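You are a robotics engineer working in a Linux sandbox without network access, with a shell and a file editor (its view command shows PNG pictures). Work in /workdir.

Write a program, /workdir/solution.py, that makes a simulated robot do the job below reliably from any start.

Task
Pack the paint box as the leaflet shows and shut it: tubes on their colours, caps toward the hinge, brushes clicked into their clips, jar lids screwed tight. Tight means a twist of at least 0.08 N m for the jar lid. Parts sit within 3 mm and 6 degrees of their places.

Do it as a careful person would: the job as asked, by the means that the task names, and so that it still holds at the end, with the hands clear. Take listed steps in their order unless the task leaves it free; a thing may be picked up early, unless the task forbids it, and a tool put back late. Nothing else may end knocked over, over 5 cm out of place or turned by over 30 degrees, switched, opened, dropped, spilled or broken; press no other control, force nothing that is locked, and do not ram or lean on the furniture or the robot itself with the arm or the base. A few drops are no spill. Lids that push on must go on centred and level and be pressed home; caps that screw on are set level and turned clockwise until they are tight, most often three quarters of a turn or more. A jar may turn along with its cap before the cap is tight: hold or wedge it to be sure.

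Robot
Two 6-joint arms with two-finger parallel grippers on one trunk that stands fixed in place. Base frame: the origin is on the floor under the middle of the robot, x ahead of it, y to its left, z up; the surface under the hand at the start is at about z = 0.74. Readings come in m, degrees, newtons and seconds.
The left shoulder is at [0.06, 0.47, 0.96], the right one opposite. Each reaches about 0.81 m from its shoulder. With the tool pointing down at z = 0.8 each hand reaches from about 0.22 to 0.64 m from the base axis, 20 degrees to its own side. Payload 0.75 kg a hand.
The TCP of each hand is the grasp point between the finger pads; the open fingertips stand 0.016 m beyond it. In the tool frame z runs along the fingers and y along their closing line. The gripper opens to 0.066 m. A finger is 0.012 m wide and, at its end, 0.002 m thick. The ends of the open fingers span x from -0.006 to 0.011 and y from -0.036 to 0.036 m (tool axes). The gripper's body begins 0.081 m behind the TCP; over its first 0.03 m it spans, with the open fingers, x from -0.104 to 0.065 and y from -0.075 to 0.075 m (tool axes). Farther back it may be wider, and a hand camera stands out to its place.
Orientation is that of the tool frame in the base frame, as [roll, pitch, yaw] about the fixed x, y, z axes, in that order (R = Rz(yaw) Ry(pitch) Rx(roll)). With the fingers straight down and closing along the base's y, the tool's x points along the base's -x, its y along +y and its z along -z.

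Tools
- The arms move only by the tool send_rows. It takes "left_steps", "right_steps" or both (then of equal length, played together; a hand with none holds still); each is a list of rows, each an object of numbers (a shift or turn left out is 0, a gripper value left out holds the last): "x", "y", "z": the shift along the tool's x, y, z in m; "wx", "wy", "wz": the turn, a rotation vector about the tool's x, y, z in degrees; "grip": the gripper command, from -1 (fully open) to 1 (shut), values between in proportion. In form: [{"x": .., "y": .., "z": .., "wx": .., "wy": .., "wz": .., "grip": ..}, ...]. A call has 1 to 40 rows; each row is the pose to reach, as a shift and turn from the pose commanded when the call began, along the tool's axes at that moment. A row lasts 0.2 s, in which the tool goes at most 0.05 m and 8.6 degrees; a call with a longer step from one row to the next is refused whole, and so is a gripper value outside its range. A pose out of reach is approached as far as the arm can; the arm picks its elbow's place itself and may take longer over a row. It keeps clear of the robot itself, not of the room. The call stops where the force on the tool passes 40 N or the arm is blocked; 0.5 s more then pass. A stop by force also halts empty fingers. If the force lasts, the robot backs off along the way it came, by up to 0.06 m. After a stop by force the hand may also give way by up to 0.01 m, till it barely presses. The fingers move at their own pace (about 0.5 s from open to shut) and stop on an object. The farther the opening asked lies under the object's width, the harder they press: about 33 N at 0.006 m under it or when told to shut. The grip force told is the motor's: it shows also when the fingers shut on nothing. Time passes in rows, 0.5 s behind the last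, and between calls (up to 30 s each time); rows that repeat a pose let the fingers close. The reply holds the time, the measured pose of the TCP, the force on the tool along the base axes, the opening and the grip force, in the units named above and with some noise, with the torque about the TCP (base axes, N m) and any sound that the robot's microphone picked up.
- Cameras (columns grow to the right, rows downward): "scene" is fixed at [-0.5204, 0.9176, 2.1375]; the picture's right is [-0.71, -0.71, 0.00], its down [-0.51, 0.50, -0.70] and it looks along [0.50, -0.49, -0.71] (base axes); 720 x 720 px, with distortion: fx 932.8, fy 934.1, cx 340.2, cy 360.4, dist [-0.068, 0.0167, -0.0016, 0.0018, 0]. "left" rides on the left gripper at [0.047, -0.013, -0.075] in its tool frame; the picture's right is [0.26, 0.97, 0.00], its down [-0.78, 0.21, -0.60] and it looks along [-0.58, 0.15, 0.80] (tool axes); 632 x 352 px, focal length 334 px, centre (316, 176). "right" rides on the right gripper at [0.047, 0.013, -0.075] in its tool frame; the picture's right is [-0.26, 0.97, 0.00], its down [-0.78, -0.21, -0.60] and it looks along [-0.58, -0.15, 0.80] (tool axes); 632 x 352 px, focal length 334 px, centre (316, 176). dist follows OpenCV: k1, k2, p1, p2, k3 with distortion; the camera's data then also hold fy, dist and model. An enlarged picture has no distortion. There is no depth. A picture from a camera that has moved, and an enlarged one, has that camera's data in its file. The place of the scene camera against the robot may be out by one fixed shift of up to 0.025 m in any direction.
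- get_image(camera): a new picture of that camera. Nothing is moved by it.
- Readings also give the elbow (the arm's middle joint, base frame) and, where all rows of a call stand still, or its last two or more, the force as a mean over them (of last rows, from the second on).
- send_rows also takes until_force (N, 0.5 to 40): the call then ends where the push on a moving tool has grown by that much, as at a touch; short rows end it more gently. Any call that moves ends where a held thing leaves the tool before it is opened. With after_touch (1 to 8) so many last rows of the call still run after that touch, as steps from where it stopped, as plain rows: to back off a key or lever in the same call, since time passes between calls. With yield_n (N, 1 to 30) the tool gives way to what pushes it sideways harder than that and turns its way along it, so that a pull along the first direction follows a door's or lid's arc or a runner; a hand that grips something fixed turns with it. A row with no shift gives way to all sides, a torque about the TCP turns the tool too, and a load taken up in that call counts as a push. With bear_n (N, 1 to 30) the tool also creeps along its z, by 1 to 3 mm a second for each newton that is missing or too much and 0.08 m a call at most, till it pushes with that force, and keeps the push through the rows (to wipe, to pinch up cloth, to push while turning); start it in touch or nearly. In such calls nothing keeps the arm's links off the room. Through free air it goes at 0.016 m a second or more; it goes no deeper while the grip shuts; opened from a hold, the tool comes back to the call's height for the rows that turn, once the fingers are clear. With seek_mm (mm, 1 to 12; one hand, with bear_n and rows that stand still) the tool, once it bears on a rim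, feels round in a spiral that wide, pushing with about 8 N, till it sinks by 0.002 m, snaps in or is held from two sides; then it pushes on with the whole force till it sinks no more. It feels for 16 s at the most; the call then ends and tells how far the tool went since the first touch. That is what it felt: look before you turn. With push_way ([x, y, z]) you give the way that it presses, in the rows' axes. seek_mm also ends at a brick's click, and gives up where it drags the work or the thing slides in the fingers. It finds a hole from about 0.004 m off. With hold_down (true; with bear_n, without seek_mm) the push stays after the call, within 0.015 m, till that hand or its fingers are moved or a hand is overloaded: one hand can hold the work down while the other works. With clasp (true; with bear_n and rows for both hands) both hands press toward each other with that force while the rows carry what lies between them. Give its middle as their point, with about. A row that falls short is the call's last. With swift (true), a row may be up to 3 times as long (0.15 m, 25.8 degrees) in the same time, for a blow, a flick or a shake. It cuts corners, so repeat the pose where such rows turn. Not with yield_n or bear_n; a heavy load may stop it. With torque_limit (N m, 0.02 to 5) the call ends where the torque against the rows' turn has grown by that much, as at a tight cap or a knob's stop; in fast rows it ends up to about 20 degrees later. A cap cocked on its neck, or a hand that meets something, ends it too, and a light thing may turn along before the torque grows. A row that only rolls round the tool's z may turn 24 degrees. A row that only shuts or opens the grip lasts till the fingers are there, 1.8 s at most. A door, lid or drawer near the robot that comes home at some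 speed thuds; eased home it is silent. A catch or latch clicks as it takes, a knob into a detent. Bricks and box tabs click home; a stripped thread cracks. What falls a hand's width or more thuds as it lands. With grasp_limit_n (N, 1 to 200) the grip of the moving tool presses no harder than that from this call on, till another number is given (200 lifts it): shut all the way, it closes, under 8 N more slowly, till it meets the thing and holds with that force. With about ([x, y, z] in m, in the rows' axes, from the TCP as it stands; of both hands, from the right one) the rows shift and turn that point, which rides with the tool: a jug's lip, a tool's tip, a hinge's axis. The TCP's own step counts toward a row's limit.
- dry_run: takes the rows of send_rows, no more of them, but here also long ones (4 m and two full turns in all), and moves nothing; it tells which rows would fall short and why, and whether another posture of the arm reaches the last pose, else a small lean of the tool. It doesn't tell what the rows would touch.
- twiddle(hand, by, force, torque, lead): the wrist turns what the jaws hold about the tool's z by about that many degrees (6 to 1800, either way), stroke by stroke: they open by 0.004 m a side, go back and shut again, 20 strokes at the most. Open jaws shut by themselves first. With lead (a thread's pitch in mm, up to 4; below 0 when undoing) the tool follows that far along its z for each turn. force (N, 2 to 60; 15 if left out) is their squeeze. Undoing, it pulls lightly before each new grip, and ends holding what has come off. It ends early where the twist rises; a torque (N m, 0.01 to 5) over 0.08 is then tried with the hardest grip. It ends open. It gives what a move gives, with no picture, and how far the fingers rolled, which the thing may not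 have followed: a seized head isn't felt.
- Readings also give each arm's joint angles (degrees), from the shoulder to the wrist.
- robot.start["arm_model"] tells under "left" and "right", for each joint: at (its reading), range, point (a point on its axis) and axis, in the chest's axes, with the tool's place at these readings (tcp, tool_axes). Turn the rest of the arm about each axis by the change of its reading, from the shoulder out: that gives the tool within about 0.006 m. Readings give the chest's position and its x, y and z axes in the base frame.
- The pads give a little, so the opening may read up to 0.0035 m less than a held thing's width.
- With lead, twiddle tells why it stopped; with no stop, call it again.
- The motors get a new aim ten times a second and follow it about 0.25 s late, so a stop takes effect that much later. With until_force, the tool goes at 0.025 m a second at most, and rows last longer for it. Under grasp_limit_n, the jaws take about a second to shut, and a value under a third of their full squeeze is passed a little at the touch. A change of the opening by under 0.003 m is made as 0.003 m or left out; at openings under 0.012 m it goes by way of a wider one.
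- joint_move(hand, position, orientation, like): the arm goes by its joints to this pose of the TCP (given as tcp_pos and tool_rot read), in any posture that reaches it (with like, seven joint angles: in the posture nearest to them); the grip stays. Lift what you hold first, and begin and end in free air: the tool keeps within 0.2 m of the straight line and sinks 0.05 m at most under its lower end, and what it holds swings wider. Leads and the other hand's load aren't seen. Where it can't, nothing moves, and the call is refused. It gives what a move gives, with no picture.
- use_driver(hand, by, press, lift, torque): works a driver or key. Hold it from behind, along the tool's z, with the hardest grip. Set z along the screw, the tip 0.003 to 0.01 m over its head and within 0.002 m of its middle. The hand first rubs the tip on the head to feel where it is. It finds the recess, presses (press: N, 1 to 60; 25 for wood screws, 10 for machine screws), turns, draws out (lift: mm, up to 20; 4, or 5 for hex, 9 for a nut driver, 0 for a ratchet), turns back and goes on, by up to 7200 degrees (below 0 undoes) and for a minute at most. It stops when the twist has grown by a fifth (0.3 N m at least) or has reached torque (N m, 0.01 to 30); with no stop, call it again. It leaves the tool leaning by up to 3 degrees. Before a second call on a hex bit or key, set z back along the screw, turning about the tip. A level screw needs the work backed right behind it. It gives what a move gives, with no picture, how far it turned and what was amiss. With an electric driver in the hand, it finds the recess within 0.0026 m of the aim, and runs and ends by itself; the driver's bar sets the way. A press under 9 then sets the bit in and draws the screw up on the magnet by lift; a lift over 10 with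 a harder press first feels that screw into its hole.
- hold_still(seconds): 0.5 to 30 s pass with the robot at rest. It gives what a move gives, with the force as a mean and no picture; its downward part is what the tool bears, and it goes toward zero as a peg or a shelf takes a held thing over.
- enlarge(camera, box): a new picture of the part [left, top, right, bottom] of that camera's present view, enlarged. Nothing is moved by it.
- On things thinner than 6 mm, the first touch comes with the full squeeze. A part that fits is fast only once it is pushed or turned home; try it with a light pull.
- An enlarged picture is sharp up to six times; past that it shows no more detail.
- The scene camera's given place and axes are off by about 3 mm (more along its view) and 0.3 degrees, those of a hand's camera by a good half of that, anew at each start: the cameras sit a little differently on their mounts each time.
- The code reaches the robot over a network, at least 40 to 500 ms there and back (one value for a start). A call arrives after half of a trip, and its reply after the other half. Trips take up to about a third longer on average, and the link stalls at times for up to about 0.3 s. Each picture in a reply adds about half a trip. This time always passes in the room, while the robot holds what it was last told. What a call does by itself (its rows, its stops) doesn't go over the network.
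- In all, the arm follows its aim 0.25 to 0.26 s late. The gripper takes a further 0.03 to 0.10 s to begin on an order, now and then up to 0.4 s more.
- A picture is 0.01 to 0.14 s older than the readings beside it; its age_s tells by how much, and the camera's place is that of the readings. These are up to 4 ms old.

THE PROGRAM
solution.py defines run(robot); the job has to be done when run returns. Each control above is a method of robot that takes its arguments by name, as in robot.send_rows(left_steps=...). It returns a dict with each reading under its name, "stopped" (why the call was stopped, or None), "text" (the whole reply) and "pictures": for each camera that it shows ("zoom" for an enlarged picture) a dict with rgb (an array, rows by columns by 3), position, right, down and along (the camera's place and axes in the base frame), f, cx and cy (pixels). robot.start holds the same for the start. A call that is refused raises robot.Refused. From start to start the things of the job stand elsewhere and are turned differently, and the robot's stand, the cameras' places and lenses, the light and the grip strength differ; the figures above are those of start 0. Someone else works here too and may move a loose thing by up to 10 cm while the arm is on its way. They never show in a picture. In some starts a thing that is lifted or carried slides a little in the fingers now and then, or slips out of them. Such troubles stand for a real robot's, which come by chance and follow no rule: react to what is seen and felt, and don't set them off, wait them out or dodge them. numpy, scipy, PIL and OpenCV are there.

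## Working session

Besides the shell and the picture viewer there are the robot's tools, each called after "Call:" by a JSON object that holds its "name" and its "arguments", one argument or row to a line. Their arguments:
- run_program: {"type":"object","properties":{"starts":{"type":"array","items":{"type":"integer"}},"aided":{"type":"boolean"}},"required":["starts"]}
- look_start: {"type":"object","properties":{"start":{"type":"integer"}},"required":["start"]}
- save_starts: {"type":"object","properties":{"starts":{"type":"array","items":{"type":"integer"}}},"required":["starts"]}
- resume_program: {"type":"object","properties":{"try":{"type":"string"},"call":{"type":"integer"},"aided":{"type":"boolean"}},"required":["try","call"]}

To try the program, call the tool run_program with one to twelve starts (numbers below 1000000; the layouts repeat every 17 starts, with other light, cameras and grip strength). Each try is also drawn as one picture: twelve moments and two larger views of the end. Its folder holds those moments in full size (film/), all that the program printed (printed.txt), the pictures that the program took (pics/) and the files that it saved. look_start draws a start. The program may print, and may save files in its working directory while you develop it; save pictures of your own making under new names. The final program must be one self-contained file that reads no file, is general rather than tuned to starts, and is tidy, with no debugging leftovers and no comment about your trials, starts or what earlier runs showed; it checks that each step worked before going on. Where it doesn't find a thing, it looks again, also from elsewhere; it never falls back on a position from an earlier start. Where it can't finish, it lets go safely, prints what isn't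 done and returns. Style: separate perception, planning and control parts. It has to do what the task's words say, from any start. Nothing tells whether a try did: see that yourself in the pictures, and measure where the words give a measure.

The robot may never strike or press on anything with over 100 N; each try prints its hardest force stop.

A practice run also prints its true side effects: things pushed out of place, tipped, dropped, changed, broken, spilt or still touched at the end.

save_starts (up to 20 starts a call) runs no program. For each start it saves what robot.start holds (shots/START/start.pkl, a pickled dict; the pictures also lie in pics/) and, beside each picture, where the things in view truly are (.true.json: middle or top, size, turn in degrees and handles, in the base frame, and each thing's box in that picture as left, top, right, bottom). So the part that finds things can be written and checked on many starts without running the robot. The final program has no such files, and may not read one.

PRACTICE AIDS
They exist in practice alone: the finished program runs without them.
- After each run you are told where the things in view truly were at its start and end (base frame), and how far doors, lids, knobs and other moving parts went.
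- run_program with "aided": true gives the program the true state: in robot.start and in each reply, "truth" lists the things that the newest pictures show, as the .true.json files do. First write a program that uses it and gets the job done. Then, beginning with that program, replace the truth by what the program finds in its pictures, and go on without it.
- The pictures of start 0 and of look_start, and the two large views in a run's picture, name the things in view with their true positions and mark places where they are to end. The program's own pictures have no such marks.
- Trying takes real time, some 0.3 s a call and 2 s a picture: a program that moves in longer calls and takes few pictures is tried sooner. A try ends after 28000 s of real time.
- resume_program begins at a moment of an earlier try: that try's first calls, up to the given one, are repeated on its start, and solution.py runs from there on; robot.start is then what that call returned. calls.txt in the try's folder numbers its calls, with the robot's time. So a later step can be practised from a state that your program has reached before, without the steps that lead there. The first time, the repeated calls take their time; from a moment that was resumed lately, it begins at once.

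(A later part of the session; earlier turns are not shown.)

```bash
cd /workdir && cat src/60_job.py | head -c 29000
```

```text
# ======================================================================================
# The job
# ======================================================================================

PARKED = {"left": np.array([30.0, -22, 112, 0, 90, 0]), "right": np.array([-30.0, -22, 112, 0, 90, 0])}
TWIST = 0.15
NUDGES = ((0, 0),) * 3 + ((1, 0), (-1, 0), (0, 0.9), (0, -0.9), (0, 0), (1.8, 0), (-1.8, 0), (0, 1.6), (0, -1.6))


class Worker:
    """Getting about and looking round."""

    def __init__(self, robot):
        self.link, self.world = Link(robot), World()
        self.calibration = self.world.calibration
        self.eyes = Eyes(self.link, self.world)
        self.arms = {side: Arm(self.link, side, self.calibration) for side in SIDES}

    def travel(self, arm, tool, opening=None):
        """Takes an arm by a free way to a true pose, with the other arm out of the way."""
        other = self.arms[SIDES[arm.side == "left"]]
        if other.joints[0] * OUTWARD[other.side] < -8 and abs(tool[1, 3]) < 400:
            self.park(other)
        hand = hand_balls(max(arm.opening, opening or 0))
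        if arm.load is not None:
            hand, opening = with_load(hand, arm.load, arm.held), None
        way = route(arm.side, joints_at(arm.side, arm.tool), joints_at(arm.side, tool), hand, solids_of(self.world, arm.load))
        arm.follow([self.calibration.joints(arm.side, tool_at(arm.side, joints)) for joints in way], opening)

    def park(self, arm):
        if np.abs(arm.joints - PARKED[arm.side]).max() > 6:
            self.travel(arm, tool_at(arm.side, PARKED[arm.side]))

    def look_at(self, points, distance, sides=SIDES, used=None):
        """A view of the points by the hand that sees them best, from elsewhere than the views used so far."""
        used = {side: [] for side in SIDES} if used is None else used
        solids = solids_of(self.world)
        options = [(*viewpoint(side, self.eyes.masks[side], points, distance, self.arms[side].joints, self.world, solids,
                               used[side]), side) for side in sides]
        tool, _, side = max(options, key=lambda option: option[1])
        if tool is None:
            raise Trouble("no hand can look there")
        used[side].append(joints_at(side, tool))
        self.travel(self.arms[side], tool, WIDE)
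        return self.eyes.hand_view(side)

    def box_points(self):
        return apply(self.world.box.pose, grid((-140, -70, 0, 70, 140), (-100, -50, 0, 50, 100), (20,)))

    def get_ready(self):
        """Lifts the hands clear, finds the box, and calibrates each hand on its fingers and on the box."""
        for arm in self.arms.values():
            arm.set_aim()
            raised, parked = arm.joints - (0, 18, 0, 0, 0, 0), PARKED[arm.side]
            arm.follow([raised, np.r_[raised[0], parked[1:5] - (0, 8, 0, 0), raised[5]], parked], WIDE)
        self.eyes.find_box()
        for side in SIDES:
            used, sights, mounted = {side: []}, 0, self.eyes.calibrate_mount(side)
            for distance in (380, 340, 300, 360, 260, 320, 380):
                view = self.look_at(self.box_points(), distance, [side], used)
                if not mounted:
                    mounted = self.eyes.calibrate_mount(side)
                    continue
                if self.eyes.see_box(view):
                    sights += 1
                    self.eyes.see_bare_table(view)
                if sights == 4:
                    break
            if sights < 2:
                raise Trouble(f"the {side} hand doesn't find the box")
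            self.park(self.arms[side])
            self.eyes.find_box()

    def survey(self, wanted, views=8):
        """Looks over the table with the fixed camera, then with the hands at what is least seen,
        till the wanted things are found and little is unseen."""
        world, used = self.world, {side: [] for side in SIDES}
        world.unseen = world.on_table(CELLS).astype(float)
        for thing in world.known():
            world.put(thing, thing.pose, thing.doubt)
        for arm in self.arms.values():
            self.park(arm)
        for y in (290, -290):
            self.eyes.take_stock(self.eyes.scene_view((480, y), 330))
        for _ in range(views):
            world.unseen[footprint_distance(BOX, world.box.pose, CELLS) < 0] = 0
            need = ndimage.gaussian_filter(world.unseen, 60 / CELL, mode="constant")
            if need.max() < 0.3 and all(thing.doubt < 15 for thing in wanted):
                return
            side = min(SIDES, key=lambda s: self.arms[s].joints[0] * OUTWARD[s])
            near = need * np.where(CELLS[..., 1] * OUTWARD[side] > 0, 1.6, 1)
            middle = CELLS[np.unravel_index(near.argmax(), need.shape)]
            apart = norm(CELLS - middle)
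            cells = CELLS[(apart < 190) & (world.unseen >= 0.25 * world.unseen[apart < 90].max())]
            world.unseen[apart < 90] *= 0.4
            points = at_level(cells[::len(cells) // 60 + 1], TABLE)
            self.eyes.take_stock(self.look_at(points, 380, [SIDES[int(middle[1] < 0)]], used))

    def locate(self, thing):
        """Makes sure of a thing's place: by looks at where it was, then into the box, then all over the table."""
        world, eyes, used = self.world, self.eyes, {side: [] for side in SIDES}
        for spread, distance in ((1, 250), (2.5, 360), (None, 300), (0, 0), (None, 280), (1, 280), (1.5, 320)):
            spot = thing.last if thing.pose is None else thing.pose
            if thing.doubt < (15 if thing.in_box is None else 8):
                return
            if spread == 0:
                self.survey([thing])
            elif spot is not None:
                in_box = spread is None and thing.pose is None
                points = self.box_points() if in_box else spot[:3, 3] + (spread or 1) * grid(*[(-50, 0, 50)] * 2, (0,))
                view = self.look_at(points, distance, used=used)
                box_shows = eyes.see_box(view)
                if thing.pose is None or not eyes.see(view, thing):
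                    world.put(thing, None)
                    if not eyes.seek(view, thing) and box_shows:
                        eyes.seek_in_box(view, thing)
        if thing.pose is None:
            raise Trouble(f"the {thing} is not to be found")

    def hover(self, arm, tool, opening=None):
        """Takes an arm to a pose given in the box's frame, and follows if the box is moved meanwhile."""
        for _ in range(3):
            self.travel(arm, self.world.box.pose @ tool, opening)
            before = self.world.box.pose
            if not self.eyes.find_box():
                return
            if not is_near(before, self.world.box.pose, 12, 4):
                break
        raise Trouble("the box has been moved")

    def fix_box(self):
        """Takes a good look at the box after it has been moved."""
        used = {side: [] for side in SIDES}
        if not any(self.eyes.see_box(self.look_at(self.box_points(), far, used=used)) for far in (320, 360, 280)):
            raise Trouble("no hand finds the box")


class Handler(Worker):
    """Taking things, putting them down, and moving the box."""

    def first_within_reach(self, ways, frame, skip):
        """The first of the ways (to goals in that frame), after so many, for which the robot's body leaves room."""
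        ways = list(itertools.islice(ways, skip + 1)) if skip else ways
        for way in itertools.islice(reversed(ways) if skip else ways, 10):
            tools = (way.thing.pose @ way.grasp.tool, frame @ way.goal @ way.grasp.tool)
            if all(self.arms[way.side].can_reach(tool) for tool in tools):
                return way
        return None

    def come_in(self, arm, thing, grasp, frame_of=lambda world, thing: thing.pose):
        """Brings the open fingers round a thing, by two looks."""
        planned = thing.pose
        self.travel(arm, backed(frame_of(self.world, thing) @ grasp.tool, BACK), grasp.opening)
        for back in (28, 0):
            view = self.eyes.hand_view(arm.side)
            if thing.in_box is not None:
                self.eyes.see_box(view)
            if not self.eyes.see(view, thing):
                self.world.put(thing, None)
                raise Trouble(f"the {thing} is not where it was")
            if not is_near(planned, thing.pose, 15, 12):
                raise Trouble(f"the {thing} lies otherwise than planned")
            arm.settle(backed(frame_of(self.world, thing) @ grasp.tool, back), within=1.2)

    def take(self, way):
        """Grips a thing and lifts it."""
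        arm, thing, grasp, manner = self.arms[way.side], way.thing, way.grasp, MANNERS[way.thing.kind]
        self.come_in(arm, thing, grasp)
        arm.load, arm.held, arm.width, arm.origin = thing, inverse(grasp.tool), grasp.width, thing.pose
        self.world.put_in_hand(thing, thing.pose)
        arm.grip(0, manner.force)
        off = apply(inverse(arm.tool) @ thing.pose, manner.point) - apply(arm.held, manner.point)
        arm.held = shifted(arm.held, off * (1, 0, 1))
        if arm.holds:
            arm.move(shifted(arm.tool, Z * LIFT), step=14)
        if not arm.holds:
            raise Trouble(f"the {thing} is not in the hand")

    def look_past_load(self, arm, at_box=True):
        """Checks how the thing sits in the fingers, and gives the box's pose as this hand sees it."""
        if not arm.holds:
            raise Trouble(f"the {arm.load} has left the hand")
        self.world.put_in_hand(arm.load, arm.tool @ arm.held)
        view = self.eyes.hand_view(arm.side)
        box = view.box if at_box and self.eyes.see_box(view) else self.world.box.pose
        held = self.eyes.see_held(view, arm.load, arm.held)
        if held is not None:
            arm.held = held
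        return box

    def let_go(self, arm):
        """Opens a little and gives the thing that was held."""
        thing, frame = arm.load, arm.tool @ arm.held
        arm.release(MANNERS[thing.kind].parting)
        arm.load = None
        self.world.put(thing, frame, 7)
        return thing

    def draw_back(self, arm, thing):
        """Takes the hand clear and looks where the thing has come to lie."""
        arm.move(backed(arm.tool, 22), step=8)
        arm.move(backed(arm.tool, BACK - 22), opening=min(WIDE, arm.opening + 24))
        view = self.eyes.hand_view(arm.side)
        if thing.in_box is not None:
            self.eyes.see_box(view)
        if not self.eyes.see(view, thing):
            thing.doubt = 15

    def set_down(self, arm, goal):
        self.travel(arm, shifted(goal @ inverse(arm.held), Z * HOVER))
        self.look_past_load(arm, at_box=False)
        tool = goal @ inverse(arm.held)
        arm.move(shifted(tool, Z * 10))
        arm.move(tool, step=5, free=False)
        self.draw_back(arm, self.let_go(arm))

    def set_aside(self, thing, box_poses, skip=0):
        way = self.first_within_reach(ways_aside(self.world, thing, box_poses), np.eye(4), skip)
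        if way is None:
            raise Trouble(f"there is no way to move the {thing}")
        goal = shifted(way.goal, Z * 4 * is_cocked(thing))
        self.take(way)
        self.set_down(self.arms[way.side], goal)

    def bring_box(self, skip=0):
        """Clears the box's way and draws it, hold by hold, to where both hands can work in it."""
        for _ in range(16):
            if is_handy(self.world):
                return
            way, path, in_way = plan_drag(self.world)
            if in_way:
                self.locate(in_way[0])
                self.set_aside(in_way[0], path, skip)
            else:
                self.drag(way)
                self.fix_box()
        raise Trouble("the box doesn't come to hand")

    def drag(self, way):
        """Draws the box along by one hold, lifting it a little where a foot is over the table's edge."""
        arm, grasp, world = self.arms[way.side], way.grasp, self.world
        self.travel(arm, backed(world.box.pose @ grasp.tool, BACK), grasp.opening)
        for back in (28, 0):
            if self.eyes.find_box():
                return
            self.eyes.see_box(self.eyes.hand_view(arm.side))
            arm.settle(backed(world.box.pose @ grasp.tool, back), within=1.2)
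        arm.grip(0, 200)
        if abs(arm.opening - grasp.width) > 5:
            raise Trouble("the hand has missed the box")
        tips = apply(grasp.tool, PAD)
        for goal in way.goal + way.goal[-1:] * 3:
            slip = inverse(world.box.pose) @ arm.tool @ inverse(grasp.tool)
            spot, twist = apply(slip, tips), yaw_of(slip)
            lift = 9 * (footing(world, world.box.pose) < 0)
            tool = goal @ level_pose(*spot[:2], tips[2] + lift, twist) @ pose(-tips) @ grasp.tool
            arrived = goal is way.goal[-1] and is_near(world.box.pose, goal, 6, 2.5)
            if arrived or abs(twist) > 36 or norm(spot - tips) > 18 or joint_room(joints_at(arm.side, tool)) < 0:
                break
            arm.move(tool, step=14, free=False)
            guess = arm.tool @ inverse(tool) @ goal
            self.eyes.find_box(levelled(guess, TABLE))
        slip = inverse(world.box.pose) @ arm.tool @ inverse(grasp.tool)
        tool = world.box.pose @ pose((*(apply(slip, tips) - tips)[:2], 0)) @ grasp.tool
        arm.move(tool, step=10, free=False)
        arm.grip(grasp.opening)
        arm.move(backed(arm.tool, BACK), step=14)
        self.eyes.find_box()

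    def withdraw(self, arm):
        """Takes a hand out from among the things, along its axis or upward, whichever the joints allow."""
        if arm.load is None:
            arm.grip(min(WIDE, arm.opening + 8))
        tools = [backed(arm.tool, LIFT), shifted(arm.tool, Z * 40)][arm.load is not None:]
        tools = [tool for tool in tools if joint_room(joints_at(arm.side, tool)) > -3]
        if tools:
            arm.move(tools[0], step=10, free=False)
        else:
            arm.follow([np.clip(arm.joints - (0, 6, 0, 0, 0, 0), JOINT_LOW, JOINT_HIGH)], step=15, free=False)

    def recover(self):
        """After trouble: draws the hands back, and puts down what they still hold."""
        for arm in self.arms.values():
            if arm.load is not None and not arm.holds:
                self.world.put_in_hand(arm.load, arm.tool @ arm.held)
                self.world.put(arm.load, None)
                arm.load = None
            if solids_of(self.world, arm.load).clearance(arm_balls(arm.side, arm.joints, hand_balls(arm.opening))) < 25:
                self.withdraw(arm)
            arm.set_aim()
        self.eyes.find_box()
        for arm in self.arms.values():
            if arm.load is not None:
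                self.set_down(arm, self.place_for_load(arm))

    def leave_load(self, arm):
        """Lowers the held thing on to whatever lies under it, and lets go."""
        height = apply(arm.tool @ arm.held, arm.load.shape.corners)[:, 2].min() - TABLE
        arm.move(shifted(arm.tool, -Z * height), step=10, free=False, expect_stop=True, until_force=12)
        self.draw_back(arm, self.let_go(arm))

    def place_for_load(self, arm):
        """Where the held thing came from, if that was outside the box and is still free; else a free spot."""
        world, thing = self.world, arm.load
        if footprint_distance(OPEN_BOX, world.box.pose, apply(arm.origin, thing.shape.corners)[:, :2]).min() > 5:
            return arm.origin
        grasp = Grasp(inverse(arm.held), arm.width, arm.width, 0)
        way = next(ways_aside(world, thing, [world.box.pose], [(arm.side, grasp)]), None)
        return free_poses(world, thing, [arm.side], [world.box.pose])[0] if way is None else way.goal


class Packer(Handler):
    """The steps of the leaflet."""

    def attempt(self, step, *arguments, tries=6):
        """Repeats a step, with a recovery after each trouble, till it tells that it has worked."""
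        for count in range(tries):
            try:
                if any(arm.load for arm in self.arms.values()):
                    self.recover()
                if step(*arguments, count):
                    return True
            except Exception as trouble:
                print(f"Trying anew: {trouble}.")
                for _ in range(3):
                        self.recover()
                        break
        return False

    def pack(self, thing, count):
        """Takes a thing to its seat, by way of a better spot on the table if no grasp suits both ends."""
        self.bring_box(count // 2)
        self.locate(thing)
        if thing.kind == "brush" or not in_seat(thing):
            ways = () if is_cocked(thing) else ways_to_seat(self.world, thing)
            way = self.first_within_reach(ways, self.world.box.pose, count // 2)
            if in_slot(thing) and (way is None or (tilt_of(thing.in_box) > 6 and count % 2 == 0)):
                self.flatten(thing)
            elif way is None:
                self.set_aside(thing, [self.world.box.pose], count // 2)
                return False
            else:
                self.take(way)
                self.insert(self.arms[way.side], way.goal)
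        if thing.kind != "brush":
            thing.packed = in_seat(thing) or not self.unseated([thing], 2)
        return thing.packed

    def insert(self, arm, seat):
        """Lines the held thing up over its seat by looks, lowers it in, and lets go. A brush has to click."""
        thing, manner, clicked = arm.load, MANNERS[arm.load.kind], Listener(self.link, "snap")
        lower = functools.partial(self.press_on, heights=[]) if thing.kind == "lid" else self.lower
        self.hover(arm, shifted(seat @ inverse(arm.held), Z * HOVER))
        for count, nudge in enumerate(NUDGES):
            for height in (manner.entry + 7, manner.entry)[count > 0:]:
                tool = self.look_past_load(arm) @ seat @ inverse(arm.held)
                tool = shifted(tool, tool[:3, :2] @ nudge * (1, 1, 0))
                arm.settle(shifted(tool, Z * height))
            if lower(arm, tool):
                break
            self.calibration.loosen_box(1, 0.3)
            arm.move(shifted(tool, Z * (manner.entry + 7)), step=8)
        else:
            raise Trouble(f"the {thing} doesn't go in")
        self.let_go(arm).placings += 1
        try:
            self.draw_back(arm, thing)
            if thing.kind == "brush" and not clicked() and in_seat(thing):
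                self.click_in(thing, clicked)
        finally:
            thing.packed = thing.kind == "brush" and clicked()

    def lower(self, arm, tool):
        """Whether the held thing goes down into its seat. It is tried gently first, as it may meet a rim."""
        kind, tool = arm.load.kind, shifted(tool, Z * drop_height(arm.load, tool, arm.width))
        probe, highest = {"tube": (0, 3), "brush": (0, 2.8)}.get(kind, (7.5, 9.4))
        arm.move(shifted(tool, Z * probe), step=4, free=False)
        if arm.height_over(tool) > highest:
            return False
        if kind == "tube":
            arm.settle(tool, within=1.1, tries=2)
        if probe:
            arm.move(tool, step=3, free=False)
        return True

    def press_on(self, arm, tool, heights):
        """Whether the held lid sinks over its jar's neck under a light push, lower than where the rim has stopped it
        before. If that is in doubt, it is turned back as it rises, so that the thread can't lift the jar."""
        arm.move(shifted(tool, -Z * 3), step=4, free=False)
        heights.append(arm.height_over(tool))
        if heights[-1] < max(0.2, min(max(heights), 4) - 2.2):
            arm.lean(0)
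            return True
        if heights[-1] < 1.5:
            middle = (tool @ arm.held)[:3, 3]
            arm.move(*(level_pose(*middle + Z * up, angle) @ pose(-middle) @ tool for up, angle in ((2, 2), (3, 28))),
                     free=False)
        return False

    def poise(self, point, yaws, *skipped):
        """Brings shut fingertips close over a point of the box; gives the arm and the pose in which they touch it."""
        joints = {side: arm.joints for side, arm in self.arms.items()}
        side, tool = plan_touch(self.world, point, yaws, joints, *skipped)
        arm = self.arms[side]
        self.hover(arm, backed(tool, 40), 0)
        if self.world.cover:
            self.eyes.see_box(self.eyes.hand_view(side))
        tool = self.world.box.pose @ tool
        arm.settle(shifted(tool, Z * 12), within=1.2)
        return arm, tool

    def click_in(self, brush, clicked):
        """Presses a brush that lies in its clips, with the fingertips across it so that they can't slide off."""
        arm, tool = self.poise(brush.seat[:3, 3] + Z * BRUSH_RADIUS[brush.colour], (90, 270), brush)
        arm.move(shifted(tool, -Z * 1.5), step=4, free=False)
        arm.press((6, 12, 18, 24, 30), lambda: clicked() or not is_near(arm.tool, tool, 7, 8))
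        arm.move(shifted(arm.tool, Z * 12), step=6, free=False, expect_stop=True)
        self.draw_back(arm, brush)

    def flatten(self, tube):
        """Rights a tube that lies tilted in its slot: its flat end is tipped to the floor, and then its round end."""
        flat_end, round_end = (*apply(tube.in_box, -28 * Y)[:2], FLOOR + 7.5), apply(tube.seat, (0, 27, 9))
        arm, tool = self.poise(flat_end, (0, 180), tube)
        second = shifted(tool, self.world.box.pose[:3, :3] @ (round_end - flat_end))
        arm.move(tool, step=2, free=False)
        arm.move(shifted(tool, Z * 26), step=4, free=False)
        arm.settle(shifted(second, Z * 14), within=1.2)
        arm.move(second, step=2, free=False)
        self.world.put(tube, self.world.box.pose @ tube.seat, 7)
        self.draw_back(arm, tube)

    def unseated(self, parts, looks):
        """Those of the parts that aren't seen in their seats in so many good looks; their poses are in doubt then."""
        used = {side: [] for side in SIDES}
        for _ in range(looks):
            if parts:
                points = [apply(self.world.box.pose @ part.seat, part.shape.half * grid((-1, 1), (-1, 1), (1,)))
                          for part in parts]
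                view = self.look_at(np.concatenate(points), 200 if len(parts) == 1 else 250, used=used)
                if self.eyes.see_box(view):
                    parts = [part for part in parts if not self.eyes.finds_seated(view, part)]
        for part in parts:
            part.packed, part.tight, part.doubt = False, False, 15
        return parts

    def screw(self, lid, count):
        """Turns a lid on its jar, stroke by stroke, till it is down and takes the twist."""
        if count and self.unseated([lid], 3) and not self.pack(lid, count):
            return False
        for _ in range(6):
            side, grasp = plan_screwing(self.world, lid)
            arm = self.arms[side]
            self.come_in(arm, lid, grasp, over_jar)
            if not in_seat(lid):
                raise Trouble("the lid is cocked")
            force, stride = (9, 80) if lid.strokes < 2 else (13, 26)
            arm.grip(0, force)
            if abs(arm.opening - grasp.width) > 4:
                raise Trouble("the hand has missed the lid")
            first_spin, lid.strokes = arm.joints[5], lid.strokes + 1
            resisted = arm.twist(LAST_SPIN, TWIST, stride)
            sunk = Z * THREAD_PITCH * (first_spin - arm.joints[5]) / 360
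            self.world.put(lid, shifted(over_jar(self.world, lid), sunk), 5)
            arm.release(9)
            arm.move(backed(arm.tool, 45), step=10, free=False)
            arm.set_aim()
            if resisted:
                view = self.eyes.hand_view(side)
                lid.tight = self.eyes.see_box(view) and self.eyes.is_down(view, lid)
                if lid.tight:
                    break
        return lid.tight

    def inspect(self, count):
        """Looks into the box once more; what isn't seen in its seat counts as not packed."""
        world = self.world
        self.eyes.find_box()
        open_jars = [jar for jar, lid in zip(world.jars, world.lids) if not lid.packed]
        self.unseated([part for part in world.tubes + [world.tin] + open_jars + world.lids if part.packed], 4)
        return True

    def shut(self, count):
        """Eases the box's lid down by its edge and presses it home."""
        self.eyes.see_cover()
        if self.world.cover:
            self.bring_box()
            self.fix_box()
            self.ease_down(*plan_shutting(self.world))
            self.eyes.see_cover()
        if self.world.cover:
            return False
        self.eyes.find_box()
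        arm, tool = self.poise((0, -88, 61), range(0, 360, 45), *self.world.parts)
        arm.move(tool, step=8, free=False)
        arm.press((8, 16, 25), Listener(self.link, "click"))
        arm.move(backed(tool, BACK), free=False)
        return True

    def ease_down(self, side, choice):
        arm, tools = self.arms[side], shutting_tools(np.eye(4), *choice)
        self.hover(arm, tools[0], SHUTTING[0][2])
        for tool, (angle, _, opening, _) in zip(tools[1:], SHUTTING[1:]):
            arm.move(self.world.box.pose @ tool, opening=opening, step=14, free=angle == COVER_OPEN)

    def do_job(self):
        """Goes through the leaflet, and gives the list of what is left undone."""
        world = self.world
        if not self.attempt(self.begin, tries=3):
            return ["the box was not found, so nothing is packed"]
        for _ in range(3):
            for group in (world.tubes, world.brushes, [world.tin] + world.jars, world.lids):
                for part in group * 2:
                    if not part.packed:
                        self.attempt(self.pack, part, tries=4)
                    if part.kind == "lid" and part.packed and not part.tight:
                        self.attempt(self.screw, part, tries=3)
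            self.attempt(self.inspect, tries=2)
            undone = [f"the {part} is not in its place" for part in world.parts if not part.packed]
            undone += ["a jar lid is not tight" for lid in world.lids if not lid.tight]
            if not undone:
                return [] if self.attempt(self.shut, tries=4) else ["the box is not shut"]
        return undone + ["the box is not shut"]

    def begin(self, count):
        self.get_ready()
        self.survey(self.world.parts)
        return True

    def stand_down(self):
        """Lets go of what the hands still hold and takes them clear."""
        if any(arm.load for arm in self.arms.values()):
            with contextlib.suppress(Trouble):
                self.recover()
        for arm in self.arms.values():
            with contextlib.suppress(Trouble):
                if arm.load is not None:
                    self.leave_load(arm)
                self.park(arm)


class Listener:
    """Tells whether a sound has come since it began to listen."""

    def __init__(self, link, word):
        self.sounds, self.first, self.word = link.sounds, len(link.sounds), word

    def __call__(self):
        return any(self.word in sound for sound in self.sounds[self.first:])


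def run(robot):
    packer = Packer(robot)
    undone = packer.do_job()
    packer.stand_down()
    print("Not done: " + "; ".join(undone) + "." if undone else "The paint box is packed and shut.")
```

```bash
cd /workdir && cat src/50_control.py src/00_geometry.py
```

```text
# ======================================================================================
# Control
# ======================================================================================


class Link:
    """The calls to the robot and its latest readings, in millimetres."""

    def __init__(self, robot):
        self.robot, self.start, self.readings = robot, robot.start, robot.start
        self.sounds = []

    def call(self, name, **arguments):
        try:
            reply = getattr(self.robot, name)(**arguments)
        except self.robot.Refused as refusal:
            raise Trouble(f"{name} was refused: {refusal}") from refusal
        if "left_tcp_pos" in reply:
            self.readings = reply
        self.sounds += [line for line in reply["text"].splitlines() if line.startswith("heard")]
        return reply

    def picture(self, camera):
        return self.call("get_image", camera=camera)["pictures"][camera]

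    def enlarged(self, camera, box):
        return self.call("enlarge", camera=camera, box=[int(edge) for edge in box])["pictures"]["zoom"]

    def read_tool(self, side):
        angles = Rotation.from_euler("xyz", self.readings[f"{side}_tool_rot"], degrees=True)
        return pose(1000 * np.array(self.readings[f"{side}_tcp_pos"]), angles.as_matrix())

    def joints(self, side):
        return joints_at(side, self.read_tool(side))

    def opening(self, side):
        return 1000 * self.readings[f"{side}_grip_width"]


class Lag:
    """How far each joint comes to rest short of its aim, by gravity and friction; refined with every free move."""

    def __init__(self):
        self.sense = np.ones(6)
        self.factors = np.array([[0, 0.18, 0, 0], [-1.1, 1.05, -0.35, 0.12], [-0.15, 0.35, 0.1, 0.1],
                                 [0, 0.15, 0, 0], [0, 0.22, 0.1, 0], [0, 0.2, 0, 0]])
        self.spread = np.array([np.diag(np.square([0.3, 0.12, 0.1, 0.05]))] * 6)

    def terms(self, joints):
        upper, fore, hand = np.radians(np.cumsum(joints[[1, 2, 4]]))
        upper, fore, hand = 0.6 * math.cos(upper) + 3 * math.sin(upper), 3 * math.sin(fore), 2 * math.sin(hand)
        load = np.array([0, upper + 0.55 * fore + 0.2 * hand - 3.3, fore + 0.4 * hand - 2.3, 0, hand, 0])
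        return np.c_[np.ones(6), self.sense, load, load * self.sense]

    def at(self, joints):
        return (self.terms(joints) * self.factors).sum(1)

    def by_gravity(self, joints):
        return (self.terms(joints) * self.factors)[:, ::2].sum(1)

    def learn(self, joints, lag, which):
        for k, terms in zip(np.flatnonzero(which), self.terms(joints)[which]):
            spread = self.spread[k]
            spread[0, 0] += 0.04 ** 2
            gain = spread @ terms / (terms @ spread @ terms + 0.17 ** 2)
            self.factors[k] += gain * (lag[k] - terms @ self.factors[k])
            self.spread[k] = spread - np.outer(gain, terms @ spread)


class Arm:
    """Moves one arm to true poses. Its aim is the pose last commanded, as the robot reads poses."""
    STIFFNESS = np.array([0.75, 4.6, 3.96, 0.175, 0.65, 0.18])
    NOTICEABLE = np.array([0.04, 0.06, 0.08, 0.12, 0.1, 0.15])

    def __init__(self, link, side, calibration):
        self.link, self.side, self.calibration = link, side, calibration
        self.lag, self.aim = Lag(), link.read_tool(side)
        self.load = self.held = self.origin = None
        self.width = 0.0

    @property
    def joints(self):
        return self.link.joints(self.side)

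    @property
    def tool(self):
        return self.calibration.tool(self.side, self.joints)

    @property
    def opening(self):
        return self.link.opening(self.side)

    @property
    def holds(self):
        return self.load is not None and -5.5 < self.opening - self.width < 3

    def height_over(self, tool):
        return (apply(self.tool, PAD) - apply(tool, PAD))[2]

    def rows_to(self, aims):
        sixes = (six_of(inverse(self.aim) @ aim) * (0.001, 0.001, 0.001, 1, 1, 1) for aim in aims)
        return [dict(zip(("x", "y", "z", "wx", "wy", "wz"), map(float, six))) for six in sixes]

    def send(self, aims, opening=None, expect_stop=False, **options):
        """Sends aims as rows. A stop or a pose out of reach makes the robot's aim the measured pose."""
        for first in range(0, len(aims), 40):
            rows = self.rows_to(aims[first:first + 40])
            if opening is not None:
                rows = [dict(row, grip=float(np.clip(1 - 2 * opening / WIDE, -1, 1))) for row in rows]
            reply = self.link.call("send_rows", **{f"{self.side}_steps": rows}, **options)
            self.aim = aims[first + len(rows) - 1]
            if reply["stopped"] or "out of reach" in reply["text"]:
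                self.aim = self.link.read_tool(self.side)
                if not (reply["stopped"] and expect_stop):
                    raise Trouble(reply["stopped"] or "a pose was out of reach")
                break
        return reply

    def set_aim(self):
        """Commands the present pose outright, in free air, so that the aim is known again."""
        self.aim = tool_at(self.side, self.joints + self.lag.factors[:, 0])
        try:
            self.link.call("joint_move", hand=self.side, position=list(self.aim[:3, 3] / 1000),
                           orientation=list(Rotation.from_matrix(self.aim[:3, :3]).as_euler("xyz", degrees=True)))
        except Trouble:
            self.aim = tool_at(self.side, self.joints + self.lag.at(self.joints))

    def aims_between(self, first, last, step):
        """Aims along a straight line in the joints, close enough together for one row each."""
        count = max(1, math.ceil(np.abs((last - first) / (3.2, 3.2, 4, 7.5, 7.5, 7.5)).max()))
        while True:
            aims = [tool_at(self.side, joints) for joints in np.linspace(first, last, count + 1)]
            excess = (np.array(list(map(gap, aims, aims[1:]))) / (step, 8.2)).max()
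            if excess <= 1:
                return aims[1:]
            count = max(count + 1, int(count * excess))

    def follow(self, path, opening=None, step=38, free=True, **options):
        """Goes through read joints, aiming beyond each by the lag expected there."""
        joints, aim, aims, run = self.joints, joints_at(self.side, self.aim), [], np.zeros(6)
        for target in path:
            moving = np.abs(target - joints) > self.NOTICEABLE
            sense = np.where(moving, np.sign(target - joints), self.lag.sense)
            run = np.where(sense == self.lag.sense, run, 0) + np.abs(target - joints) * moving
            self.lag.sense = sense
            joints, last, aim = np.where(moving, target, joints), aim, np.where(moving, target + self.lag.at(target), aim)
            aims += self.aims_between(last, aim, step)
        reply = self.send(aims + aims[-1:], opening, **options)
        if free:
            lag = aim - self.joints
            if np.abs(lag - self.lag.at(self.joints))[run > 0.1].max(initial=0) < 1.6:
                self.lag.learn(self.joints, lag, run > 0.1)
        return reply

    def move(self, *tools, step=20, **options):
        """Goes in straight lines through true poses."""
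        path = []
        for start, end in zip((self.tool,) + tools, tools):
            far, angle = gap(start, end)
            count = max(1, math.ceil(max(1.3 * far / step, angle / 5)))
            path += [self.calibration.joints(self.side, between(start, end, k / count)) for k in range(1, count + 1)]
        if min(map(joint_room, path[len(path) // 2:])) < -6:
            raise Trouble("a pose lies outside the arm's range")
        return self.follow(path, step=max(step, 25), **options)

    def settle(self, tool, within=0.8, tries=3):
        """Comes to rest at a true pose, in free air, by repeated small moves."""
        for _ in range(tries):
            if norm(apply(self.tool, PAD) - apply(tool, PAD)) < within and gap(self.tool, tool)[1] < 1:
                break
            self.move(tool)

    def grip(self, opening, force=None):
        return self.send([self.aim] * 2, opening, **({} if force is None else {"grasp_limit_n": force}))

    def release(self, play):
        self.grip(min(WIDE, self.opening + play))

    def sag_for(self, force):
        """The joint offsets with which the fingertips push with this force (N, base axes) on what stops them."""
        joints = self.joints
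        rates = np.array([apply(tool_at(self.side, joints + 0.01 * axis), PAD) for axis in np.eye(6)])
        rates = (rates - apply(tool_at(self.side, joints), PAD)) / 1000 / math.radians(0.01)
        return rates @ force / self.STIFFNESS

    def shift_aim(self, joints, rows=3, **options):
        """Moves the aim by so much in each joint, whatever the arm does."""
        first = joints_at(self.side, self.aim)
        aims = [tool_at(self.side, q) for q in np.linspace(first, first + joints, rows + 1)[1:]]
        return self.send(aims + aims[-1:], **options)

    def press(self, forces, done):
        """Presses down with each force in turn till done() holds, and eases off again."""
        sag, applied = self.sag_for(-Z), 0.0
        for force in forces:
            if done():
                break
            if self.shift_aim(sag * (force - applied), expect_stop=True)["stopped"]:
                return
            applied = force
        if applied:
            self.shift_aim(-sag * applied)

    def lean(self, force):
        """Aims so that the arm, its friction aside, bears down with this force where it stands."""
        aim = self.joints + self.lag.by_gravity(self.joints) + self.sag_for(-Z * force)
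        self.shift_aim(aim - joints_at(self.side, self.aim), 1)

    def spin(self, angle, **options):
        """Turns the wrist alone; tells why it was stopped, if it was."""
        return self.shift_aim(np.eye(6)[5] * angle, max(2, min(8, math.ceil(abs(angle) / 3.3)), math.ceil(abs(angle) / 6.7)), **options)["stopped"]

    def twist(self, last_spin, torque, stride):
        """Turns the wrist clockwise up to a joint angle, bearing down lightly; tells whether it meets that torque."""
        def resists(angle, **options):
            stopped = self.spin(angle, expect_stop=True, **options)
            astray = np.abs(apply(self.tool, PAD * Z) - axis + 1.5 * Z).max() > 6.5 or abs(self.opening - width) > 2.5
            if astray or (stopped and "torque" not in stopped):
                raise Trouble("the fingers have lost their hold in turning")
            return bool(stopped) or -self.tool[:3, 2] @ self.link.readings[f"{self.side}_wrist_torque"] > torque

        axis, width = apply(self.tool, PAD * Z), self.opening
        self.lean(4)
        for _ in range(16):
            angle = min(stride, last_spin - self.joints[5])
            if angle < 3:
                break
            if resists(angle, torque_limit=torque):
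                self.lean(4)
                holds_firm = sum([resists(3.3) for _ in range(4)][1:]) >= 2
                self.lean(4)
                if holds_firm:
                    return True
        return False

    def can_reach(self, tool):
        """Whether the robot's own body leaves room for a true pose; if that is near it, the robot is asked."""
        if tool[0, 3] > 295 and backed(tool, 200)[0, 3] > 270:
            return True
        last = self.calibration.joints(self.side, tool)
        aims = [tool_at(self.side, q) for q in np.linspace(self.joints, last, 7)[1:]]
        above = [shifted(aim, Z * 50) for aim in aims[:-1]]
        reply = self.link.call("dry_run", **{f"{self.side}_steps": self.rows_to(above + aims[-1:])})
        return "robot's body" not in reply["text"]
"""Packs the paint box as its leaflet shows and shuts it.

Lengths are in millimetres and angles in degrees; a pose is a 4 x 4 matrix in the base frame.
The file has five parts: geometry and shapes, perception, planning, control, and the job.
"""
import contextlib
import copy
import dataclasses
import functools
import heapq
import itertools
import math
from dataclasses import dataclass

import cv2
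import numpy as np
from scipy import ndimage
from scipy.spatial import ConvexHull
from scipy.spatial.transform import Rotation

# ======================================================================================
# Geometry
# ======================================================================================

X, Y, Z = np.eye(3)
DOWN = np.diag([-1.0, 1.0, -1.0])
TABLE = 740.0
SIDES = ("left", "right")
OUTWARD = {"left": 1, "right": -1}


class Trouble(Exception):
    """A step did not work; it may be tried anew after a fresh look."""


def turn(vector):
    """The rotation matrix of a rotation vector."""
    return cv2.Rodrigues(np.radians(np.asarray(vector, float)))[0]


def turn_of(rotation):
    """The rotation vector of a rotation matrix."""
    return Rotation.from_matrix(rotation[:3, :3]).as_rotvec(degrees=True)


def pose(place=(0, 0, 0), rotation=None):
    result = np.eye(4)
    result[:3, 3] = place
    if rotation is not None:
        result[:3, :3] = rotation
    return result


def level_pose(x, y, z, yaw):
    return pose((x, y, z), turn(Z * yaw))


HALF_TURN = level_pose(0, 0, 0, 180)


def yaw_of(frame):
    return math.degrees(math.atan2(frame[1, 0] - frame[0, 1], frame[0, 0] + frame[1, 1]))


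def levelled(frame, z=None):
    return level_pose(*frame[:2, 3], frame[2, 3] if z is None else z, yaw_of(frame))


def rolled(frame, angle):
    """A pose turned about its own y axis."""
    return frame @ pose(rotation=turn(Y * angle))


def tilt_of(frame):
    return angle_between(frame[:3, 2], Z)


def roll_of(frame):
    return -math.degrees(math.asin(frame[2, 0]))


def inverse(frame):
    return pose(-frame[:3, :3].T @ frame[:3, 3], frame[:3, :3].T)


def apply(frame, points):
    return np.asarray(points, float) @ frame[:3, :3].T + frame[:3, 3]


def shifted(frame, shift):
    return pose(frame[:3, 3] + shift, frame[:3, :3])


def motion(six):
    """The pose of a shift and a rotation vector."""
    return pose(six[:3], turn(six[3:]))


def six_of(frame):
    return np.r_[frame[:3, 3], turn_of(frame)]


def between(start, end, share):
    return start @ motion(six_of(inverse(start) @ end) * share)


def gap(first, second):
    """Distance and angle between two poses."""
    six = six_of(inverse(first) @ second)
    return norm(six[:3]), norm(six[3:])


def is_near(first, second, distance, angle):
    return bool(np.all(np.less(gap(first, second), (distance, angle))))


def grid(*axes):
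    return np.stack(np.meshgrid(*axes, indexing="ij"), -1).reshape(-1, len(axes))


def first_of(entry):
    return entry[0]


def norm(vectors):
    return np.linalg.norm(vectors, axis=-1)


def unit(vectors):
    return vectors / np.maximum(norm(vectors), 1e-12)[..., None]


def wrap(angle, period=360.0):
    return (angle + period / 2) % period - period / 2


def angle_between(first, second):
    return math.degrees(math.acos(np.clip(unit(first) @ unit(second), -1, 1)))


SHOULDER = {"left": np.array([60.0, 470.0, 960.0]), "right": np.array([60.0, -470.0, 960.0])}
UPPER_ARM = np.array([60.0, 0.0, 300.0])
FOREARM = 300.0
HAND_LENGTH = 200.0
JOINT_LOW = np.array([-170.0, -60.0, 22.0, -115.0, 14.0, -168.0])
JOINT_HIGH = np.array([170.0, 68.5, 165.0, 115.0, 121.0, 168.0])


def arm_frames(side, joints):
    """Elbow, wrist and tool pose at joints (swing, shoulder, elbow, roll, pitch, spin)."""
    upper = turn(Z * joints[0]) @ turn(Y * joints[1])
    fore = upper @ turn(Y * joints[2])
    hand = fore @ turn(Z * joints[3]) @ turn(Y * joints[4]) @ turn(Z * joints[5])
    elbow = SHOULDER[side] + upper @ UPPER_ARM
    wrist = elbow + fore[:, 2] * FOREARM
    return elbow, wrist, pose(wrist + hand[:, 2] * HAND_LENGTH, hand)


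def tool_at(side, joints):
    return arm_frames(side, joints)[2]


def joints_at(side, tool):
    """The elbow-up joints for a tool pose; the arm is stretched if the pose is too far."""
    wrist = tool[:3, 3] - tool[:3, 2] * HAND_LENGTH - SHOULDER[side]
    upper, offset = norm(UPPER_ARM), math.atan2(UPPER_ARM[0], UPPER_ARM[2])
    cosine = (wrist @ wrist - upper ** 2 - FOREARM ** 2) / (2 * upper * FOREARM)
    bend = math.acos(min(1.0, max(-1.0, cosine)))
    lean = math.atan2(math.hypot(wrist[0], wrist[1]), wrist[2])
    lean -= math.atan2(FOREARM * math.sin(bend), upper + FOREARM * math.cos(bend))
    arm = np.degrees([math.atan2(wrist[1], wrist[0]), lean - offset, bend + offset])
    hand = (turn(Z * arm[0]) @ turn(Y * (arm[1] + arm[2]))).T @ tool[:3, :3]
    return np.r_[arm, np.degrees([math.atan2(hand[1, 2], hand[0, 2]),
                                  math.acos(min(1.0, max(-1.0, hand[2, 2]))),
                                  math.atan2(hand[2, 1], -hand[2, 0])])]


def joint_room(joints):
    """Degrees left to the nearest limit of the working range; negative outside it."""
    return min((joints - JOINT_LOW).min(), (JOINT_HIGH - joints).min())
```

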